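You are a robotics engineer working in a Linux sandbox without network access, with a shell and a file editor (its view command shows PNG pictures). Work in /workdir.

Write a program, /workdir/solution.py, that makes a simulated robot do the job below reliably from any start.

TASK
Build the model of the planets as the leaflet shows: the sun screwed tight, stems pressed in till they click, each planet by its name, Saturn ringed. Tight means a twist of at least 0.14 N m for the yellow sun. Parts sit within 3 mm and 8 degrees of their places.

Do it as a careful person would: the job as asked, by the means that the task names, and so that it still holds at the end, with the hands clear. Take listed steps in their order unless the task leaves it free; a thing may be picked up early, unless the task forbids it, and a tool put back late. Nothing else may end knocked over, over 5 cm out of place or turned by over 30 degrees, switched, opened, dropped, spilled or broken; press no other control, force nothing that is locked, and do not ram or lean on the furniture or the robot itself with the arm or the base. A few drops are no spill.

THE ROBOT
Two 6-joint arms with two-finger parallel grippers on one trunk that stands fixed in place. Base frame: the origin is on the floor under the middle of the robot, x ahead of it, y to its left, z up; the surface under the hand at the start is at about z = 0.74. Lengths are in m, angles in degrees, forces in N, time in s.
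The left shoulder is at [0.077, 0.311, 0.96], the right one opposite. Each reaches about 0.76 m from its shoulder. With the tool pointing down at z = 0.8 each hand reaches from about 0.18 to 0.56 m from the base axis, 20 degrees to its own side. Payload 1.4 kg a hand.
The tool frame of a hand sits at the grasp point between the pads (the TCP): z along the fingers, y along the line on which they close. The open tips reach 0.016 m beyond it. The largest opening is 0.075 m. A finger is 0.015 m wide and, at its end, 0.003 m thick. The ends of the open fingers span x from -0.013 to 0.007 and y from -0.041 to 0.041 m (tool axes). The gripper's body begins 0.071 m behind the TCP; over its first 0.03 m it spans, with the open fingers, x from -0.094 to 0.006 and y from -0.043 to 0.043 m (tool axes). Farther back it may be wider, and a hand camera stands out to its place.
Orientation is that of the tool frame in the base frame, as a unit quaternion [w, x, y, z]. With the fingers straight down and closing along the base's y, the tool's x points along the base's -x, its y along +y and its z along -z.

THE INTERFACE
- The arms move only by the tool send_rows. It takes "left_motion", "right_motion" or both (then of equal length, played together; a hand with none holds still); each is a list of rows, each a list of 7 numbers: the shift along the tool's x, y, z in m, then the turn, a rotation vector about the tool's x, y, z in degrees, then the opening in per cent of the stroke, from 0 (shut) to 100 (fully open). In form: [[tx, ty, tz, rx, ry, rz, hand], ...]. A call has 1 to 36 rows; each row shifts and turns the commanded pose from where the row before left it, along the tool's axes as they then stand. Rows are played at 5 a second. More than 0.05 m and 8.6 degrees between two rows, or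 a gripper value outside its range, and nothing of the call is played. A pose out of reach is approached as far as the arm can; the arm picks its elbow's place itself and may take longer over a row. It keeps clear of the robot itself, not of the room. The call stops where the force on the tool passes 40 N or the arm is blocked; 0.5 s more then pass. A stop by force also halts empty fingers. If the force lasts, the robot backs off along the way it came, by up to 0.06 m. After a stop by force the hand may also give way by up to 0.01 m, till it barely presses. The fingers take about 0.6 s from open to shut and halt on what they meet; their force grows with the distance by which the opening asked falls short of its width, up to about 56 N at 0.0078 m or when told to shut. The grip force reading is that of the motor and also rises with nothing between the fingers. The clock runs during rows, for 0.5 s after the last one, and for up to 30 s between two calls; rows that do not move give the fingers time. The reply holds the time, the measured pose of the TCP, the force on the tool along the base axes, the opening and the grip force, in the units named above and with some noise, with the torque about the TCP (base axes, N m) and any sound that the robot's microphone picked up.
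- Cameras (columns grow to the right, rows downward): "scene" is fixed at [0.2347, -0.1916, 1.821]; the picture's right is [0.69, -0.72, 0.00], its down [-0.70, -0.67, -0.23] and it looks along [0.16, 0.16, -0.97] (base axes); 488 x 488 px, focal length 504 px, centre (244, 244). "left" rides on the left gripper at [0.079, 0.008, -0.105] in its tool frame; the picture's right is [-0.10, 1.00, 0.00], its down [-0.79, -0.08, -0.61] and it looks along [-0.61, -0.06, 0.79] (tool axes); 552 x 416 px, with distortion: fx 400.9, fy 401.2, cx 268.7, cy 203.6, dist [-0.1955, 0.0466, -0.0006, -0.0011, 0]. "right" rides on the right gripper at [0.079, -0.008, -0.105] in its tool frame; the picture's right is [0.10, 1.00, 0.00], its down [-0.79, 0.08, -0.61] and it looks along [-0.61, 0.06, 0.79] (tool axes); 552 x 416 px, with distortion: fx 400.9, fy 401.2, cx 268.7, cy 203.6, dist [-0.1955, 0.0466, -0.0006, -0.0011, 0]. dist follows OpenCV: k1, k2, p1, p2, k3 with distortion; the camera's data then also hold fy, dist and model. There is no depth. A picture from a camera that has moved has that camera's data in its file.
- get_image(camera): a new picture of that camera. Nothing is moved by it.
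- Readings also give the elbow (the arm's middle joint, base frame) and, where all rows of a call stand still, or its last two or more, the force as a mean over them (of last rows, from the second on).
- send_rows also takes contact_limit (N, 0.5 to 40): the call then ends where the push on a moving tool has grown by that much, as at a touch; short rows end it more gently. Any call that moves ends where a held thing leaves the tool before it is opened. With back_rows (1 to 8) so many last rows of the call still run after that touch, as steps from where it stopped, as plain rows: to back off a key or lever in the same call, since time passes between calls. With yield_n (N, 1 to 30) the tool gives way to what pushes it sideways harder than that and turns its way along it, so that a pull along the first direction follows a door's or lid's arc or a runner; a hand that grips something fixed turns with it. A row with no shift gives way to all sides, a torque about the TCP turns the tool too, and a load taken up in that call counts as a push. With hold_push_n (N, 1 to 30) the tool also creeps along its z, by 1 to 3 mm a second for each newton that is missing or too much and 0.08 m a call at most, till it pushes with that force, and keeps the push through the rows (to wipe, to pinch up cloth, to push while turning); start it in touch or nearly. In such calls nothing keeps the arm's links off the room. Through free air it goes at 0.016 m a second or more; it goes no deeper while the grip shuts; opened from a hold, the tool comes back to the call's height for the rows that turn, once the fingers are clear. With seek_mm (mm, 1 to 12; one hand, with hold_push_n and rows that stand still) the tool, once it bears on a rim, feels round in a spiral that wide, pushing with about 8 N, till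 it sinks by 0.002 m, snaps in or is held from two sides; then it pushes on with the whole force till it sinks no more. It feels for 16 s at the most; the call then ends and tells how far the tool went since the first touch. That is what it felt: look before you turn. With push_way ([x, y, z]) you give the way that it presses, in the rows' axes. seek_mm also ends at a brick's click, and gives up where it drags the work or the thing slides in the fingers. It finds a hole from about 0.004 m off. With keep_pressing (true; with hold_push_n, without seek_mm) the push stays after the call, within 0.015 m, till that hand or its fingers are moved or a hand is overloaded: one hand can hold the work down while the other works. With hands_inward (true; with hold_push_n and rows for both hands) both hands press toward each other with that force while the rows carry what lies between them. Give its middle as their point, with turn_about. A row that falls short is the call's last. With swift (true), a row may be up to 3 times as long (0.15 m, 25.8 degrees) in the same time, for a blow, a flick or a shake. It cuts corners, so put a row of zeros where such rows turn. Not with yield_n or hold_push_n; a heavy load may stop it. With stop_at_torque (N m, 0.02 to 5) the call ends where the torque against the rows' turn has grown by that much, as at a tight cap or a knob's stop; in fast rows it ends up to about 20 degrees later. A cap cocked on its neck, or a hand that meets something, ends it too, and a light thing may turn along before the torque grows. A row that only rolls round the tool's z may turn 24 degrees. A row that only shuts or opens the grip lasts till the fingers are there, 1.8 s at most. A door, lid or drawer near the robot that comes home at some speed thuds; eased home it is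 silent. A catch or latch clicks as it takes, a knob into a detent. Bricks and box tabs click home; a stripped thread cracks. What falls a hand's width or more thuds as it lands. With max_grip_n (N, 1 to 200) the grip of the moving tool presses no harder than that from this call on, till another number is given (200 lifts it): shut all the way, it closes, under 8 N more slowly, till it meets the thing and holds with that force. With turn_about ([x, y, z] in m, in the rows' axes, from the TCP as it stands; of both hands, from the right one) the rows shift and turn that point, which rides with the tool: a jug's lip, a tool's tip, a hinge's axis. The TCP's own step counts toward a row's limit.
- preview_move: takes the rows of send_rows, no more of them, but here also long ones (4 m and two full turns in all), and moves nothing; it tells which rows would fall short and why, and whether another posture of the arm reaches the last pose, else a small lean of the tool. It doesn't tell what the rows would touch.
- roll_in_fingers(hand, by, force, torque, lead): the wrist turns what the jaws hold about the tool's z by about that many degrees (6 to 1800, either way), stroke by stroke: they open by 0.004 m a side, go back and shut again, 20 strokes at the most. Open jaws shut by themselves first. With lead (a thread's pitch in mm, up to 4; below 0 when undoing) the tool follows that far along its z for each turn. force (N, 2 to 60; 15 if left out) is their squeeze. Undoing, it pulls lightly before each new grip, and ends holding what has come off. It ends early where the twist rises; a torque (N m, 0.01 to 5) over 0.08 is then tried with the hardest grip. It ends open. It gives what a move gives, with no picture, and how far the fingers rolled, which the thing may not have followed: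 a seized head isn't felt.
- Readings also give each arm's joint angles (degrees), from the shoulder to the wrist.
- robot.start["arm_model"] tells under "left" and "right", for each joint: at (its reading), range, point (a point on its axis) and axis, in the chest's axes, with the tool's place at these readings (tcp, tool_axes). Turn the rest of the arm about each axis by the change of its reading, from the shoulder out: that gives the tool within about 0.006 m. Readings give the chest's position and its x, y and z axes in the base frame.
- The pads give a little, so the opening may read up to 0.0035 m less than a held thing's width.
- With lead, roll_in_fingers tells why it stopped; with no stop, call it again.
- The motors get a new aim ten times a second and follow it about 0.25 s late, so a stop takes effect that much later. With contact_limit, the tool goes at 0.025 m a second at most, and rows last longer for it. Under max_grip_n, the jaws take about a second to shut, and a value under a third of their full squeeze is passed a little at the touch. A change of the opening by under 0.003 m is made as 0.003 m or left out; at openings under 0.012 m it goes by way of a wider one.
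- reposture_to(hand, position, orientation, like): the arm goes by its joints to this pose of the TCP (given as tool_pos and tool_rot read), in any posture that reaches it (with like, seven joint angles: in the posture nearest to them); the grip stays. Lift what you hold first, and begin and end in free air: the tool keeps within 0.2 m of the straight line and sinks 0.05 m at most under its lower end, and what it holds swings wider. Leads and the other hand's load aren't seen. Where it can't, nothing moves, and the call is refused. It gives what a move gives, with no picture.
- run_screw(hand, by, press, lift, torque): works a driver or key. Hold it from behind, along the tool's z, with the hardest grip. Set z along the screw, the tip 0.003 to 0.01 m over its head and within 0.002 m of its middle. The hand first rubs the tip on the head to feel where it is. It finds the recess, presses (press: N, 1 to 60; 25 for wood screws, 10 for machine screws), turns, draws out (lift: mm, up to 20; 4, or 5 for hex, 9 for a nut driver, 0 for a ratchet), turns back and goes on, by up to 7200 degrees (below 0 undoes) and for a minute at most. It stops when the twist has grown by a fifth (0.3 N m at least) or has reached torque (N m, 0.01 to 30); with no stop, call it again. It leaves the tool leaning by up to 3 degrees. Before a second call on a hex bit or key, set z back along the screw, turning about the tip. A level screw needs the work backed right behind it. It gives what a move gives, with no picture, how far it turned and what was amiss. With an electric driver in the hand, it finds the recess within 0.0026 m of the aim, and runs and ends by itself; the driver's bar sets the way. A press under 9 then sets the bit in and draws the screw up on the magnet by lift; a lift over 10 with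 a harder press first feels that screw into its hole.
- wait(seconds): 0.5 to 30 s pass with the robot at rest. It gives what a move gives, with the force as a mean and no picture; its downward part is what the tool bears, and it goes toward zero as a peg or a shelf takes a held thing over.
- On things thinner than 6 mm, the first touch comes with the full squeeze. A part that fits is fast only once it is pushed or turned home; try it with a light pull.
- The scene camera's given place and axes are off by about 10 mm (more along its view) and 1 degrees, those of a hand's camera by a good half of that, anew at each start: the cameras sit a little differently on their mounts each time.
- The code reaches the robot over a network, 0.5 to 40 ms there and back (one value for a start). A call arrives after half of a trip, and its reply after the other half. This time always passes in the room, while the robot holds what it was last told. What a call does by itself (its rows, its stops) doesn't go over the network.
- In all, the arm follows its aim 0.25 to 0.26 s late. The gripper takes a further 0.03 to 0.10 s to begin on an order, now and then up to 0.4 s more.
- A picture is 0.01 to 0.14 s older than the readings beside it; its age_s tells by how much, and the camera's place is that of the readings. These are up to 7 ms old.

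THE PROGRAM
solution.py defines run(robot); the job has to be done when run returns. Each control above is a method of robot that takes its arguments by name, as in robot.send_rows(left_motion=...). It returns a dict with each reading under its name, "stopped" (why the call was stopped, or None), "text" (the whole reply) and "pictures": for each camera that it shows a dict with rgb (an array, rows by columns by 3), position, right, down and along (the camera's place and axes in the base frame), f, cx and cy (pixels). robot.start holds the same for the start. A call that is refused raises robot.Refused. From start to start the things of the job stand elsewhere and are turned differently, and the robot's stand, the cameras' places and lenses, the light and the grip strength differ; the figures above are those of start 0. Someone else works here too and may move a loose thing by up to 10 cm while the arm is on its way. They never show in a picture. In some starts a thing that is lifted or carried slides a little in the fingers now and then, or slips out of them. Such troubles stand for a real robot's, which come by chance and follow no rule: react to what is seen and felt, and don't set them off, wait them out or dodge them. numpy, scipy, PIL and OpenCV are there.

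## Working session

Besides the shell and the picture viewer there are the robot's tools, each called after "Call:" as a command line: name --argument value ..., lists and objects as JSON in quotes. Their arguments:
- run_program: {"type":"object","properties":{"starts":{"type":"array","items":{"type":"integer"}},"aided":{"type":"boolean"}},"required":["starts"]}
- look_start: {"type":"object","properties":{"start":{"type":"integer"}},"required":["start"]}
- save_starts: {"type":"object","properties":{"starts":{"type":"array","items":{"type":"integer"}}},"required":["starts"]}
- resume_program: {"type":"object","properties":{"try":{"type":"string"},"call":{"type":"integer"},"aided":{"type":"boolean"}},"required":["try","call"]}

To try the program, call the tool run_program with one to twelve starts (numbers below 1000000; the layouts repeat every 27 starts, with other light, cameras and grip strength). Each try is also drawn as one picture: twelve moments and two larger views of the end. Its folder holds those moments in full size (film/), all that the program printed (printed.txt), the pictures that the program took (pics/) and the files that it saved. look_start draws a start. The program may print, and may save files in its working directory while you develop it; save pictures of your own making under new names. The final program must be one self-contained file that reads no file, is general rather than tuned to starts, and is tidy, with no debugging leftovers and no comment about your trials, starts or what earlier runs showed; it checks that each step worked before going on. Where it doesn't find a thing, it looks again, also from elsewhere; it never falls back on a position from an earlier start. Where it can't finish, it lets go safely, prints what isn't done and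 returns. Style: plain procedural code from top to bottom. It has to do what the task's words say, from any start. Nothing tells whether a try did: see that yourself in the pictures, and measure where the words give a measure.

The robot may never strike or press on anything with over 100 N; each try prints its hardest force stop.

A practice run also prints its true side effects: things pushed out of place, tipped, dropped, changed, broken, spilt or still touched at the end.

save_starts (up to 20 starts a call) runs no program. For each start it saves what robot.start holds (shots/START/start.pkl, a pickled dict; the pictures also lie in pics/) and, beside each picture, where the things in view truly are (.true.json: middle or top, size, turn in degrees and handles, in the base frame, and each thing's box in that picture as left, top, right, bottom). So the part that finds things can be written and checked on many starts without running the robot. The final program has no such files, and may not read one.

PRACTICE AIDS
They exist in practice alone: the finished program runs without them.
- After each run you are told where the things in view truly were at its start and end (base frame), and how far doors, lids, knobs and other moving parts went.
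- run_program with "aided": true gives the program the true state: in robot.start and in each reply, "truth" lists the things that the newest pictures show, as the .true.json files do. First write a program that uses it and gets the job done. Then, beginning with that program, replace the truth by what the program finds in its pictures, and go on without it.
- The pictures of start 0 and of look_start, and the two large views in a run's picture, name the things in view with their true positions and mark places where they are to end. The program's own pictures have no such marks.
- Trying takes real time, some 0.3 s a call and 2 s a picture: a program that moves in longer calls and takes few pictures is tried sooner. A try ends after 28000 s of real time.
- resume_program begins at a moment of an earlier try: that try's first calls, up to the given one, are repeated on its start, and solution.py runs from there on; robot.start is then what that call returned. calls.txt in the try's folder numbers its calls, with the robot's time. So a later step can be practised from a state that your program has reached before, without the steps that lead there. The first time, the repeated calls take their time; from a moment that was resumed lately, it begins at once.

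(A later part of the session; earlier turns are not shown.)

```bash
cd /workdir; ls dev; wc -l dev/*.py; cat dev/build.sh
```

```text
__pycache__
ba0.py
ba1.py
build.sh
cal.py
cal2.py
cal3.py
cam.py
crop.py
harness.py
kin.py
m1_base.py
m2_board.py
m3_parts.py
m4_table.py
m5_grip.py
m6_drag.py
m8_begin.py
mont.py
off.py
trk.py
vm.py
x1.py
x_survey.py
xbase.py
   102 dev/ba0.py
    40 dev/ba1.py
    41 dev/cal.py
    33 dev/cal2.py
    17 dev/cal3.py
    14 dev/cam.py
    11 dev/crop.py
    57 dev/harness.py
    37 dev/kin.py
   367 dev/m1_base.py
   393 dev/m2_board.py
   286 dev/m3_parts.py
   178 dev/m4_table.py
   202 dev/m5_grip.py
    92 dev/m6_drag.py
    44 dev/m8_begin.py
    12 dev/mont.py
    45 dev/off.py
    87 dev/trk.py
    13 dev/vm.py
     7 dev/x1.py
    12 dev/x_survey.py
    33 dev/xbase.py
  2123 total
#!/bin/bash
# build.sh [experiment.py]: dev build with harness, or the final one without arguments
cd /workdir/dev
if [ -n "$1" ]; then cat m[1-9]*.py harness.py "$1" > ../solution.py; else cat m[1-9]*.py > ../solution.py; fi
python3 -m py_compile ../solution.py && wc -l ../solution.py
```

```bash
cd /workdir; cat dev/m1_base.py
```

```text
"""Build the model of the planets as its leaflet shows.

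The hands first calibrate themselves on the printed board, and draw the board into
reach by its post. Then follow the leaflet's steps: the sun, the long stems, the short
stems, the planets of the long stems, Saturn's ring, the planets of the short stems.
Every part is measured in the hand cameras before it is taken, in the fingers, and in
its place. Lengths are in metres, poses are 4 x 4 matrices in the base frame.
"""
from types import SimpleNamespace

import cv2
import numpy as np
from scipy import ndimage

# ------------------------------------------------------------------ the robot

HANDS = ('left', 'right')
SIDE = {'left': 1, 'right': -1}
STROKE = 0.075
UPPER_ARM, FOREARM, WRIST, ELBOW_BEND = 0.264, 0.2522, 0.0738, 13.76
WRIST_IN_TOOL = np.array([-0.044, 0.0, -0.166])
JOINT_LOW = np.array([-148.0, -88, 18, -88, 2, -118])
JOINT_HIGH = np.array([173.0, 118, 175, 88, 178, 118])
UP = np.array([0.0, 0.0, 1.0])
TABLE = 0.740
TRAVEL_HEIGHT = 0.925

# Spread of an arm's errors: joint zeros, place and lean of its base, link lengths,
# turn and shift of its camera.
ERROR_SPREAD = np.repeat([0.04, 0.008, 0.01, 0.003, 0.008, 0.006], [6, 3, 3, 3, 3, 3])

# -------------------------------------------------------------------- the kit

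BOARD_TOP = 0.762
BOARD_HALF = np.array([0.17, 0.08])
POST = np.array([-0.132, 0.0, 0.0])
HOLES = {
    'Mercury': (-0.078, -0.040), 'Venus': (-0.055, 0.045),
    'Earth': (-0.026, -0.040), 'Mars': (0.0, 0.045),
    'Jupiter': (0.040, -0.040), 'Saturn': (0.070, 0.045),
    'Uranus': (0.115, -0.040), 'Neptune': (0.142, 0.045),
}
HOLE_RIM = 0.00575
ROWS = {'long': ('Venus', 'Mars', 'Saturn', 'Neptune'), 'short': ('Mercury', 'Earth', 'Jupiter', 'Uranus')}
STEM_BODY = {'long': 0.060, 'short': 0.030}

# Radius, depth of the flat bottom under the middle, and tint of each ball. A tint is
# log(red / green) and log(blue / green), less those of the table, and their tolerances.
BALLS = {
    'sun': (0.027, 0.025, (0.0, -1.1, 0.25, 0.7)),
    'Mercury': (0.0095, 0.0075, (-0.17, 0.23, 0.11, 0.11)),
    'Venus': (0.0125, 0.0105, (-0.15, 0.05, 0.12, 0.15)),
    'Earth': (0.013, 0.011, (-0.85, 0.62, 0.4, 0.25)),
    'Mars': (0.0105, 0.0085, (0.7, -0.02, 0.35, 0.25)),
    'Jupiter': (0.022, 0.021, (0.18, -0.25, 0.2, 0.2)),
    'Saturn': (0.018, 0.017, (-0.03, -0.17, 0.11, 0.14)),
    'Uranus': (0.0155, 0.0145, (-0.9, 0.22, 0.45, 0.15)),
    'Neptune': (0.015, 0.014, (0.13, 1.07, 0.25, 0.45)),
}
TINTS = {'wood': (0, 0, 0.08, 0.1), 'tray': (-0.2, 0.29, 0.1, 0.13), 'ring': (-0.14, 0.1, 0.12, 0.16),
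         'long': (0.03, -0.43, 0.18, 0.3), 'short': (-0.16, 0.22, 0.12, 0.16)}

# The tray of the stems, in its own frame.
TRAY_FLOOR, TRAY_RIM, RACK_TOP = 0.745, 0.751, 0.757
TRAY_HALF = np.array([0.135, 0.085])
RACKS = {'long': 0.03, 'short': -0.04}
RACK_HOLES = (-0.105, -0.06, -0.015, 0.03)
RING_SEAT, SUN_SEAT = np.array([0.092, 0.04]), np.array([0.095, -0.047])

S = SimpleNamespace()


class Failed(Exception):
    """A step could not be done."""


class Slipped(Failed):
    """A part has left the fingers."""


# ------------------------------------------------------------------- geometry

def rot(vector):
    return cv2.Rodrigues(np.asarray(vector, float))[0]


def rotvec(matrix):
    axis = np.array([matrix[2, 1] - matrix[1, 2], matrix[0, 2] - matrix[2, 0],
                     matrix[1, 0] - matrix[0, 1]]) / 2
    return axis / max(norm(axis), 1e-12) * np.arctan2(norm(axis), (np.trace(matrix[:3, :3]) - 1) / 2)


def norm(vector):
    return np.linalg.norm(vector, axis=-1)


def unit(vector):
    return vector / np.maximum(norm(vector), 1e-12)[..., None]


def wrap(degrees):
    return (degrees + 180) % 360 - 180


def bearing(vector):
    return np.degrees(np.arctan2(vector[1], vector[0]))


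def level(degrees):
    """The horizontal direction with this bearing."""
    angle = np.radians(degrees)
    return np.stack([np.cos(angle), np.sin(angle), 0 * angle], -1)


def pose(matrix, point):
    result = np.eye(4)
    result[:3, :3], result[:3, 3] = matrix, point
    return result


def inverse(frame):
    return pose(frame[:3, :3].T, -frame[:3, :3].T @ frame[:3, 3])


def place(frame, points):
    return np.asarray(points) @ frame[:3, :3].T + frame[:3, 3]


def shifted(frame, shift):
    return pose(frame[:3, :3], frame[:3, 3] + shift)


def turned(frame, vector, pivot):
    matrix = rot(vector)
    return pose(matrix, pivot - matrix @ pivot) @ frame


def flat_pose(x, y, yaw, height=BOARD_TOP):
    """The frame of something that lies flat at this place."""
    return pose(rot(np.radians(yaw) * UP), [x, y, height])


def axis_pose(point, axis):
    """A frame at `point` with its z along `axis`."""
    normal = np.cross(UP, axis)
    return pose(rot(unit(normal + [1e-12, 0, 0]) * np.arctan2(norm(normal), axis[2])), point)


def lean_of(frame):
    return np.degrees(np.arccos(np.clip(frame[2, 2], -1, 1)))


def tool_pose(point, heading, tilt, held=(0, 0, 0)):
    """The tool with its point `held` at `point`, its camera looking along `heading`
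    and its fingers leaning that way by `tilt`."""
    matrix = rot(np.radians(heading) * UP) @ rot([0, np.pi - np.radians(tilt), 0])
    return pose(matrix, point - matrix @ np.asarray(held))


def heading_of(tool):
    return wrap(bearing(tool[:3, 1]) - 90)


def tilt_of(tool):
    return np.degrees(np.arctan2(-tool[2, 0], -tool[2, 2]))


def solve(residuals, start, spread, scale=np.inf, steps=3):
    """Robust least squares for unknowns that lie within `spread` of zero.
    Returns them, their residuals and their covariance."""
    x = np.array(start, float)
    for _ in range(steps):
        now = residuals(x)
        slope = np.array([(residuals(x + 1e-6 * e) - now) * 1e6 for e in np.eye(len(x))]).T
        weight = 1 / (1 + (now / scale) ** 2)
        normal = slope.T @ (slope * weight[:, None]) + np.diag(1 / spread ** 2)
        x -= np.linalg.solve(normal, slope.T @ (weight * now) + x / spread ** 2)
    return x, residuals(x), np.linalg.inv(normal)


# ----------------------------------------------------------------- kinematics

def shoulder(hand):
    return np.array([0.06, 0.3 * SIDE[hand], 0.96])


def radial(hand, point):
    return bearing(point - shoulder(hand))


def posture(hand, tool):
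    """Joint angles, joint axes and points on these axes; the elbow is straight
    where the pose is out of reach."""
    base, x_axis, z_axis = shoulder(hand), tool[:3, 0], tool[:3, 2]
    wrist = place(tool, WRIST_IN_TOOL)
    yaw = radial(hand, wrist)
    out, across = level(yaw), level(yaw + 90)
    pitch = np.arctan2(z_axis @ out, z_axis[2]) % (2 * np.pi)
    neck = wrist - WRIST * (np.sin(pitch) * out + np.cos(pitch) * UP)
    top = base + 0.02 * out
    span = neck - top
    cosine = (span @ span - UPPER_ARM ** 2 - FOREARM ** 2) / (2 * UPPER_ARM * FOREARM)
    bend = np.arccos(np.clip(cosine, -1, 1))
    lift = np.arctan2(span @ out, span[2]) - np.arctan2(
        FOREARM * np.sin(bend), UPPER_ARM + FOREARM * np.cos(bend))
    elbow = top + UPPER_ARM * (np.sin(lift) * out + np.cos(lift) * UP)
    pivot = np.cos(pitch) * out - np.sin(pitch) * UP
    swing = np.arcsin(np.clip(z_axis @ across, -1, 1))
    roll = np.arctan2(-pivot @ tool[:3, 1], pivot @ x_axis)
    angles = np.degrees([0, lift, bend, pitch - lift - bend, SIDE[hand] * swing, -SIDE[hand] * roll])
    angles += [-SIDE[hand] * yaw, 0, ELBOW_BEND - 100 * max(cosine - 1, 0), -ELBOW_BEND, 90, 0]
    return angles, (UP, across, across, across, pivot, z_axis), (base, top, elbow, neck, wrist, wrist)


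def true_pose(hand, read, errors=None):
    """Where the tool truly is when the motors read this pose."""
    errors = S.errors[hand] if errors is None else errors
    _, axes, points = posture(hand, read)
    links = np.array([unit(points[2] - points[1]), unit(points[3] - points[2]), axes[1]])
    tool = shifted(read, errors[12:15] @ links)
    for joint in range(5, -1, -1):
        tool = turned(tool, errors[joint] * axes[joint], points[joint])
    return shifted(turned(tool, errors[9:12], points[0]), errors[6:9])


def read_pose(hand, tool):
    """What the motors must read for the tool to be truly at this pose."""
    read = tool
    for _ in range(4):
        read = read @ inverse(true_pose(hand, read)) @ tool
    return read


def joint_room(hand, read):
    """Degrees that are left to the nearest joint limit."""
    angles = posture(hand, read)[0]
    return min((angles - JOINT_LOW).min(), (JOINT_HIGH - angles).min())


def reachable(hand, tool, room=2.0):
    return joint_room(hand, tool) > -25 and joint_room(hand, read_pose(hand, tool)) > room


def camera_mount(hand, errors):
    return S.mount[hand] @ pose(rot(errors[15:18]), errors[18:21])


# --------------------------------------------------------------------- motion

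def reading(hand):
    w, *axis = S.reply[hand + '_tool_rot']
    vector = unit(np.array(axis)) * 2 * np.arctan2(norm(np.array(axis)), w)
    return pose(rot(vector), S.reply[hand + '_tool_pos'])


def tool_now(hand):
    return true_pose(hand, reading(hand))


def gap_now(hand):
    return S.reply[hand + '_finger_gap']


def send(hand, rows, **options):
    """Play rows of shifts and turns at the present opening; True if all were played."""
    opening = 100 * S.opening[hand] / STROKE
    rows = [[float(value) for value in row] + [opening] for row in rows]
    for first in range(0, len(rows), 36):
        S.reply = S.robot.send_rows(**{hand + '_motion': rows[first:first + 36]}, **options)
        S.heard += S.reply['text'].lower()
        if S.reply['stopped']:
            S.command[hand] = reading(hand)
            return False
    return True


def follow(hand, reads, step=0.03, rest=0, **options):
    """Lead the command through these poses of the motors, in steps of at most `step`."""
    rows, last = [], S.command[hand]
    for goal in reads:
        shift, turn = goal[:3, 3] - last[:3, 3], rotvec(last[:3, :3].T @ goal[:3, :3])
        count = 1 + int(max(norm(shift) / step, np.degrees(norm(turn)) / 7))
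        for index in range(count):
            axes = last[:3, :3] @ rot(turn * index / count)
            rows.append(np.r_[axes.T @ shift, np.degrees(turn)] / count)
        last = goal
    S.command[hand] = last
    return send(hand, rows + [np.zeros(6)] * rest, **options)


def nudge(hand, shift, step=0.01, **options):
    return follow(hand, [shifted(S.command[hand], np.asarray(shift))], step, **options)


def move(hand, tool, step=0.02, **options):
    """Go straight from where the tool is to this pose."""
    goal, now = read_pose(hand, tool), reading(hand)
    if norm(now[:3, 3] - S.command[hand][:3, 3]) > 0.004:
        S.command[hand] = now
    return follow(hand, [goal], step, **options)


def settle(hand, tool, within=0.0005, tries=5):
    """Correct for sag and friction till the tool is at this pose."""
    goal = read_pose(hand, tool)
    for _ in range(tries):
        now, command = reading(hand), S.command[hand]
        shift, turn = goal[:3, 3] - now[:3, 3], rotvec(goal[:3, :3] @ now[:3, :3].T)
        if norm(shift) < within and np.degrees(norm(turn)) < 1.0:
            return
        if not follow(hand, [shifted(turned(command, turn, command[:3, 3]), shift)], 0.01):
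            return


def swing_path(hand, start, goal):
    """Poses between two, on an arc round the shoulder, so that they stay in reach."""
    def polar(tool):
        yaw = radial(hand, tool[:3, 3])
        return np.array([yaw, norm((tool[:3, 3] - shoulder(hand))[:2]), tool[2, 3],
                         wrap(heading_of(tool) - yaw), tilt_of(tool)])
    first, last = polar(start), polar(goal)
    count = 1 + int(np.max(np.abs(last - first) / [3.2, 0.028, 0.028, 4.5, 5]))
    path = []
    for yaw, radius, height, roll, tilt in np.linspace(first, last, count + 1)[1:-1]:
        point = shoulder(hand) + radius * level(yaw)
        path.append(tool_pose(np.r_[point[:2], height], yaw + roll, tilt))
    return path + [goal]


def raised(hand, tool, height):
    """This pose at the given height or over it, drawn in as far as the reach asks."""
    tool = shifted(tool, max(height - tool[2, 3], 0) * UP)
    inward = -level(radial(hand, tool[:3, 3]))
    for back in np.arange(0, 0.15, 0.005):
        if reachable(hand, shifted(tool, back * inward), 0.5):
            return shifted(tool, back * inward)
    return tool


def travel(hand, tool, height=TRAVEL_HEIGHT):
    """Go up, over everything, and down to this pose."""
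    if norm(reading(hand)[:3, 3] - S.command[hand][:3, 3]) > 0.004:
        S.command[hand] = reading(hand)
    path = [raised(hand, tool_now(hand), height)]
    path += swing_path(hand, path[0], raised(hand, tool, height)) + [tool]
    if not follow(hand, [read_pose(hand, stop) for stop in path], 0.04, rest=1):
        raise Failed(f'the {hand} arm was stopped on its way: {S.reply["stopped"]}')
    settle(hand, tool, 0.005, 2)


def grip(hand, opening, force=200):
    S.opening[hand] = float(np.clip(opening, 0, STROKE))
    send(hand, [np.zeros(6)] * 2, max_grip_n=force)


def park(hand):
    rest = np.array([0.27, 0.46 * SIDE[hand], 0.95])
    if norm(tool_now(hand)[:3, 3] - rest) > 0.03:
        travel(hand, tool_pose(rest, 15 * SIDE[hand], 5))


def use(hand):
    """Make room for this hand."""
    park('right' if hand == 'left' else 'left')
```

```bash
cd /workdir; cat dev/m2_board.py
```

```text
# ------------------------------------------------------------------- pictures

def look(hand):
    """A new picture with its lens, and the camera's and the tool's true poses."""
    picture = S.robot.get_image(camera=hand)['pictures'][hand]
    rgb = cv2.GaussianBlur(picture['rgb'].astype(np.float32), (0, 0), 0.6)
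    view = SimpleNamespace(
        hand=hand, rgb=rgb, root=np.sqrt(rgb + 10), read=reading(hand), gap=gap_now(hand),
        focal=np.array([picture['f'], picture.get('fy', picture['f'])]),
        centre=np.array([picture['cx'], picture['cy']]) - 0.5,
        dist=np.array(picture.get('dist', np.zeros(5)), float),
        tints=cv2.blur(np.log((rgb[..., ::2] + 10) / (rgb[..., 1:2] + 10)), (3, 3)),
        bright=rgb @ np.float32([0.3, 0.5, 0.2]),
        blue=(rgb[..., 2] - rgb[..., 0]) / (rgb[..., 2] + rgb[..., 0] + 20))
    across, down = cv2.Sobel(view.root, -1, 1, 0) / 8, cv2.Sobel(view.root, -1, 0, 1) / 8
    view.grain = cv2.GaussianBlur(np.dstack([(across * across).sum(2), (across * down).sum(2),
                                             (down * down).sum(2)]), (0, 0), 1.3)
    return aim(view)


def aim(view):
    view.tool = true_pose(view.hand, view.read)
    view.camera = view.tool @ camera_mount(view.hand, S.errors[view.hand])
    return view


def project(view, points, camera=None):
    local = place(inverse(view.camera if camera is None else camera), points)
    x, y = np.moveaxis(np.clip(local[..., :2] / np.maximum(local[..., 2:], 1e-4), -3, 3), -1, 0)
    k1, k2, p1, p2, k3 = view.dist
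    r2 = x * x + y * y
    gain = 1 + r2 * (k1 + r2 * (k2 + r2 * k3))
    return np.stack([x * gain + 2 * p1 * x * y + p2 * (r2 + 2 * x * x),
                     y * gain + 2 * p2 * x * y + p1 * (r2 + 2 * y * y)], -1) * view.focal + view.centre


def rays_of(view, pixels):
    """The directions in which these pixels look."""
    flat = cv2.undistortPoints(((pixels - view.centre) / view.focal)[:, None], np.eye(3), view.dist)[:, 0]
    return np.c_[flat, np.ones(len(flat))] @ view.camera[:3, :3].T


def tinted(view, tint):
    """Where the picture has this tint."""
    return norm((view.tints - np.float32(S.cast[view.hand] + tint[:2])) / np.float32(tint[2:])) < 1


def learn_cast(hand, views):
    """The table's tint in this hand's camera: the commonest of the warm ones."""
    tints = np.vstack([view.tints[::4, ::4].reshape(-1, 2) for view in views])
    cast = np.median(tints[tints[:, 0] - tints[:, 1] > 0.2], 0)
    S.cast[hand] = np.median(tints[norm(tints - cast) < 0.1], 0)


def in_picture(view, pixels, border=4):
    return np.all((pixels > border) & (pixels < np.array(view.bright.shape[::-1]) - 1 - border), -1)


def sample(image, pixels):
    grid = np.float32(pixels).reshape(-1, 2)
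    count = len(grid)
    grid = np.pad(grid, ((0, 256 - count % 256), (0, 0))).reshape(-1, 256, 2)
    values = cv2.remap(image, grid, None, cv2.INTER_LINEAR, borderMode=cv2.BORDER_REPLICATE)
    return values.reshape((-1,) + image.shape[2:])[:count].reshape(pixels.shape[:-1] + image.shape[2:])


def viewpoint(target, heading, tilt, distance):
    """The tool pose from which the camera sees `target` this far away, just off the fingertips."""
    ahead = np.array([0.079, 0, -0.105]) + distance * unit(np.array([-0.5, 0, 0.866]))
    return tool_pose(np.asarray(target), heading, tilt, ahead)


def outline_pixels(view, points, tangents):
    """Pixels of an anticlockwise outline, with its outward normals in the picture."""
    pixels = project(view, points)
    along = unit(project(view, points + 1e-4 * tangents) - pixels)
    return pixels, np.stack([-along[..., 1], along[..., 0]], -1)


def profiles(image, pixels, normals, reach):
    """The image along each normal, in half pixels, averaged over three lines."""
    offsets = np.arange(-reach - 5, reach + 5.1, 0.5)
    lines = pixels[:, None] + normals[:, None] * offsets[:, None]
    sideways = (normals[:, ::-1] * [1, -1])[:, None]
    return sum(sample(image, lines + k * sideways) for k in (-1, 0, 1)) / 3, offsets


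def crossing(view, pixels, normals):
    """From -1 to 1: how clearly an edge crosses each normal squarely."""
    xx, xy, yy = np.moveaxis(sample(view.grain, pixels), -1, 0)
    x, y = np.moveaxis(normals, -1, 0)
    return (2 * (xx * x * x + 2 * xy * x * y + yy * y * y) - xx - yy) / (xx + yy + 0.012)


def best_peaks(response, allowed, offsets, reach, least):
    """Offset of the best peak on each profile, and whether there is one."""
    before, after = np.roll(response, 1, 1), np.roll(response, -1, 1)
    peak = allowed & (response >= before) & (response > after) & (response > least)
    peak &= np.abs(offsets) <= reach
    worth = peak * np.sqrt(np.abs(response)) * np.exp(-0.5 * (offsets / reach) ** 2)
    at = np.arange(len(response)), worth.argmax(1)
    bend = np.minimum(before[at] + after[at] - 2 * response[at], -1e-6)
    return offsets[at[1]] + 0.25 * np.clip((before[at] - after[at]) / bend, -2, 2), peak[at]


def fit_outline(view, outline, detect, spread, reaches, blur=0.0):
    """Draw a model's outline onto the edges in the picture. Returns the model's
    unknowns, their covariance and, for each outline point, whether it lies on an edge."""
    x = np.zeros(len(spread))
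    for reach in reaches:
        pixels, normals = outline_pixels(view, *outline(x))
        offsets, found = detect(x, pixels, normals, reach)
        found &= in_picture(view, pixels)
        edges = pixels + normals * offsets[:, None]

        def misses(x):
            return ((project(view, outline(x)[0]) - edges) * normals).sum(1)[found] / (0.7 + 0.7 * blur)
        x, miss, covariance = solve(misses, x, spread, reach / 3.5, 2)
    agrees = found.copy()
    agrees[found] = np.abs(miss) < 1.3
    return x, covariance, agrees


def match_patterns(view, camera, images, patterns, middle, reach, yaws, cell):
    """Score, place and yaw of the best match of these flat patterns within `reach` of `middle`."""
    size, margin = len(patterns[0]), round(reach / cell)
    steps = (np.arange(size + 2 * margin) - size // 2 - margin) * cell
    x, y = np.meshgrid(steps, steps)
    pixels = project(view, middle + np.stack([x, y, 0 * x], -1), camera)
    maps = [sample(np.float32(image), pixels) * in_picture(view, pixels, 0) for image in images]
    matches = []
    for yaw in yaws:
        turn = cv2.getRotationMatrix2D((size // 2, size // 2), -float(yaw), 1)
        scores = sum(cv2.matchTemplate(image, cv2.warpAffine(pattern, turn, (size, size)), cv2.TM_CCORR)
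                     for image, pattern in zip(maps, patterns))
        _, score, _, at = cv2.minMaxLoc(scores)
        matches.append((score, *(middle[:2] + (np.array(at) - margin) * cell), yaw))
    return max(matches)


# ------------------------------------------------------------------ the board

ORBIT, RIM, FAR_EDGE, NEAR_EDGE = range(4)


def hole(name):
    return np.r_[HOLES[name], 0.0]


def board_lines(eye):
    """Points, tangents and kinds of the board's orbits, free rims and edges."""
    parts = []
    for name in HOLES:
        radius = norm(hole(name) - POST)
        y = np.linspace(-0.063, 0.063, 36)
        y = y[(np.abs(y - 0.0255) > 0.006) & (y > -0.053) & (np.abs(y - hole(name)[1]) > 0.008)]
        angles = np.degrees(np.arcsin(y / radius))
        parts.append((POST + radius * level(angles), level(angles + 90), ORBIT))
        if name not in S.placed:
            angles = np.arange(15, 360, 30)
            parts.append((hole(name) + HOLE_RIM * level(angles), level(angles + 90), RIM))
    for side in range(4):
        out, along = level(90 * side), level(90 * side + 90)
        distance, half = BOARD_HALF[side % 2], BOARD_HALF[1 - side % 2]
        steps = np.arange(0.008 - half, half - 0.004, 0.008)[:, None]
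        parts.append((distance * out + steps * along, along + 0 * steps,
                      NEAR_EDGE if eye @ out > distance else FAR_EDGE))
    return (np.vstack([part[0] for part in parts]), np.vstack([part[1] for part in parts]),
            np.concatenate([np.full(len(part[0]), part[2]) for part in parts]))


def track_board(view, guess, spread, reaches=(8, 6, 4, 3, 2)):
    """The board's pose as this view shows it, from a near guess; None if it doesn't fit."""
    points, tangents, kinds = board_lines(place(inverse(guess), view.camera[:3, 3]))
    kind = kinds[:, None]

    def moved(x):
        return shifted(turned(guess, x[:3], view.tool[:3, 3]), x[3:])

    def outline(x):
        frame = moved(x)
        return place(frame, points), tangents @ frame[:3, :3].T

    def detect(x, pixels, normals, reach):
        bright, offsets = profiles(view.bright, pixels, normals, reach)
        blue = profiles(view.blue, pixels, normals, reach)[0]
        slope = ndimage.gaussian_filter1d(bright, 1.6, axis=1, order=1)
        ridge = -4 * ndimage.gaussian_filter1d(bright, 2.0, axis=1, order=2)
        inner, outer = np.roll(blue, 8, 1), np.roll(blue, -8, 1)
        allowed = np.select(
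            [kind == ORBIT, kind == RIM, kind == FAR_EDGE],
            [(inner > 0.12) & (outer > 0.12), (outer > 0.12) & (np.roll(blue, 3, 1) < 0),
             (inner > 0.12) & (outer < -0.06)], (inner > 0.12) & (np.roll(blue, -3, 1) > 0.12))
        response = np.select([kind == ORBIT, kind == FAR_EDGE], [ridge, slope], -slope)
        return best_peaks(response, allowed, offsets, reach, 1.2)

    x, _, agrees = fit_outline(view, outline, detect, spread, reaches)
    pixels, normals = outline_pixels(view, *outline(x))
    open_blue = np.minimum(*[sample(view.blue, pixels + k * normals) for k in (-4, 4)]) > 0.12
    orbits = (kinds == ORBIT) & open_blue & in_picture(view, pixels)
    if orbits.sum() < 25 or agrees[orbits].mean() < 0.75 or agrees[kinds != ORBIT].sum() < 15:
        return None
    return moved(x)


def board_pattern(cell):
    """The board from above: where it is blue, and where it is printed on."""
    steps = np.arange(-round(0.2 / cell), round(0.2 / cell) + 1) * cell
    x, y = np.meshgrid(steps, steps)
    beyond = np.maximum(np.abs(x) - BOARD_HALF[0], np.abs(y) - BOARD_HALF[1])
    ink = np.zeros(x.shape)
    for hx, hy in HOLES.values():
        orbit = np.abs(np.hypot(x - POST[0], y) - np.hypot(hx - POST[0], hy)) < cell / 2
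        label = (np.abs(x - hx) < 0.019) & (np.abs(y - hy + 0.02) < 0.004)
        ink = np.max([ink, 0.5 * orbit * (x > POST[0]), 0.7 * label,
                      np.hypot(x - hx, y - hy) < HOLE_RIM], 0)
    ink = ndimage.gaussian_filter(ink, 0.002 / cell) - ndimage.gaussian_filter(ink, 0.009 / cell)
    return np.float32(np.where(beyond < 0, 1, -1.0 * (beyond < 0.02))), np.float32(ink * (beyond < 0))


def match_board(view, camera, middle, reach, yaws, cell):
    """The flat pose near `middle` at which the board's pattern best matches the picture."""
    cover = cv2.morphologyEx(np.uint8(view.blue > 0.12), cv2.MORPH_CLOSE, np.ones((13, 13))) > 0
    red = view.rgb[..., 0]
    ink = np.clip((red - cv2.medianBlur(np.uint8(red), 21)) / 60, 0, 1) * cover
    images = 1.0 * cover - (view.blue < -0.1) * ~cover, 25 * cv2.blur(ink, (3, 3))
    return match_patterns(view, camera, images, board_pattern(cell), np.r_[middle[:2], BOARD_TOP],
                          reach, yaws, cell)[1:]


def search_board(view, calibrated=True):
    """The board's pose, wherever it lies in this view; None if it isn't seen."""
    spread = np.repeat([0.01, 0.005] if calibrated else [0.05, 0.02], 3)
    leans = [0 * UP] + list(np.outer([0.012 if calibrated else 0.06], level(np.arange(0, 360, 60))).reshape(-1, 3))
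    eye, ray = view.camera[:3, 3], view.camera[:3, 2]
    middle = eye + ray * min((BOARD_TOP - eye[2]) / min(ray[2], -0.1), 0.35)
    for lean in leans:
        camera = turned(view.camera, lean, view.tool[:3, 3])
        x, y, yaw = match_board(view, camera, middle, 0.24, np.arange(0, 360, 4), 0.004)
        for flip in (0, 180):
            near = match_board(view, camera, np.array([x, y]), 0.04, yaw + flip + np.arange(-6, 6.1, 1.5), 0.002)
            board = track_board(view, view.camera @ inverse(camera) @ flat_pose(*near), spread,
                                (12, 10, 8, 6, 4, 3, 2))
            if board is not None:
                return board
    return None


def flattened(board):
    return flat_pose(*board[:2, 3], bearing(board[:3, 0]))


def set_board(board):
    """Note the board's pose, and with it that of all that is built on it."""
    for part in S.parts:
        if part.state == 'placed':
            part.frame = flattened(board) @ inverse(flattened(S.board)) @ part.frame
    S.board = board


def see_board(view):
    """Bring the board's pose up to date from this view; False if it doesn't show it."""
    board = track_board(view, flattened(S.board), np.array([0.006, 0.006, 0.01, 0.003, 0.003, 0.002]))
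    if board is None:
        board = search_board(view)
    if board is not None:
        set_board(board)
    return board is not None


def views_of(hand, target, shots):
    """Views of a place from those headings, tilts and distances that are in reach."""
    for roll, tilt, distance in shots:
        heading = radial(hand, target) + roll
        for closer in np.arange(0, 0.2, 0.02):
            tool = viewpoint(target - closer * level(heading - roll), heading, tilt, distance)
            tool = shifted(tool, max(S.clear_height - tool[2, 3], 0) * UP)
            if reachable(hand, tool, 4) and place(tool, [0.089, 0, -0.119])[0] > 0.17:
                travel(hand, tool, min(tool[2, 3], TRAVEL_HEIGHT))
                yield look(hand)
                break


def find_board(hand):
    """Look over the board again, from farther off and from several places if need be."""
    here = S.board[:3, 3]
    for target in [here] + [here + 0.12 * level(angle) for angle in (0, 90, 270, 180)]:
        for view in views_of(hand, target, [(0, 0, 0.3), (40, 5, 0.32)]):
            if see_board(view):
                return view
    raise Failed('the board was not found')


# ---------------------------------------------------------------- calibration

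def fingertip(view, side):
    return np.array([0.005, side * (view.gap / 2 + 0.0012), 0.016])


def fingertip_pixels(views):
    """Where the open fingertips are in these views: they stay dark whatever lies behind."""
    lightest = np.max([view.bright / np.median(view.bright[:110]).clip(110) for view in views], 0)
    tips = []
    for side in (-1, 1):
        view = views[0]
        tip, root = project(view, place(view.tool, fingertip(view, side) - [[0, 0, 0], [0, 0, 0.01]]))
        down = unit(root - tip)
        across = np.array([down[1], -down[0]])
        u, v = np.meshgrid(np.arange(-70, 70, 0.25), np.arange(-60, 80, 0.25))
        patch = sample(lightest, tip + u[..., None] * across + v[..., None] * down)
        dark = patch < cv2.threshold(np.uint8(np.clip(patch, 0, 1) * 255), 0, 1, cv2.THRESH_OTSU)[0] / 255
        labels = ndimage.label(ndimage.binary_opening(dark, np.ones((9, 9))))[0]
        finger = labels == np.bincount(labels[-1], minlength=2)[1:].argmax() + 1
        top = finger.any(1).argmax()
        if top == 0 or not 16 < finger[top + 16].sum() < 70:
            return None
        tips.append(tip + u[0, finger[top + 16]].mean() * across + v[top, 0] * down)
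    return np.array(tips)


def fit_errors():
    """The arms' errors and the board's places that best explain all sightings of it."""
    count = len(ERROR_SPREAD)
    guesses = {epoch: flattened(view.camera @ seen) for view, seen, epoch in S.sightings}

    def board_at(x, epoch):
        offset = x[2 * count + 3 * list(guesses).index(epoch):][:3]
        return guesses[epoch] @ pose(rot(offset[2] * UP), np.r_[offset[:2], 0])

    def misses(x):
        errors = dict(zip(HANDS, x[:2 * count].reshape(2, count)))
        result = []
        for view, seen, epoch in S.sightings:
            camera = true_pose(view.hand, view.read, errors[view.hand]) @ camera_mount(view.hand, errors[view.hand])
            miss = inverse(camera) @ board_at(x, epoch) @ inverse(seen)
            result += [rotvec(miss) / 0.003, (place(miss, 0.16 * UP) - 0.16 * UP) / 0.0008]
        for hand, (view, pixels) in S.fingertips.items():
            tips = np.array([fingertip(view, side) for side in (-1, 1)])
            result.append((project(view, tips, camera_mount(hand, errors[hand])) - pixels).ravel() / 0.5)
        return np.concatenate(result)

    spread = np.r_[ERROR_SPREAD, ERROR_SPREAD, np.full(3 * len(guesses), 0.2)]
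    x = np.r_[S.errors['left'], S.errors['right'], np.zeros(3 * len(guesses))]
    x = solve(misses, x, spread, steps=1)[0]
    x = solve(misses, x, spread, 3, 2)[0]
    S.errors = dict(zip(HANDS, x[:2 * count].reshape(2, count)))
    S.board = board_at(x, S.sightings[-1][2])
    for view in S.views:
        aim(view)


def sight_board(view):
    """Add this view of the board to the calibration, if it shows the board."""
    S.views.append(view)
    known = sum(old.hand == view.hand for old, _, _ in S.sightings)
    board = None
    if known:
        board = track_board(view, S.board, np.repeat([0.02, 0.008], 3), (12, 10, 8, 6, 4, 3, 2))
    if board is None:
        board = search_board(view, known > 3)
    if board is None:
        return False
    if known and (norm((board - S.board)[:2, 3]) > 0.02 or norm(rotvec(inverse(board) @ S.board)) > 0.08):
        S.epoch += 1
    S.sightings.append((view, inverse(view.camera) @ board, S.epoch))
    if known < 4:
        fit_errors()
    return True


def calibrate(hand):
    """Find the board with this hand's camera and learn the arm's errors from views of it."""
    side = SIDE[hand]
    views = [look(hand)]
    places = [S.board[:3, 3]] + [np.array([x, y, BOARD_TOP]) for x in (0.46, 0.32) for y in (0.0, 0.16, -0.16)]
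    if not any(sight_board(view) for target in places
               for view in views_of(hand, target, [(0, 0, 0.33), (30 * side, 5, 0.3)])):
        raise Failed('the board was not found')
    S.epoch += 1
    shots = [(-45, 20, 0.3), (-90, 0, 0.26), (-40, -8, 0.24), (0, 28, 0.27),
             (40, 15, 0.32), (85, 0, 0.25), (20, 0, 0.23)]
    for attempt in range(3):
        for view in views_of(hand, S.board[:3, 3] - 0.04 * attempt * level(0), shots):
            sight_board(view)
        pixels = fingertip_pixels(views + [view for view in S.views if view.hand == hand])
        if pixels is not None and sum(view.hand == hand for view, _, _ in S.sightings) > 5:
            S.fingertips[hand] = views[0], pixels
            fit_errors()
            learn_cast(hand, [view for view in S.views if view.hand == hand])
            return
    raise Failed(f'the {hand} hand could not be calibrated')
```

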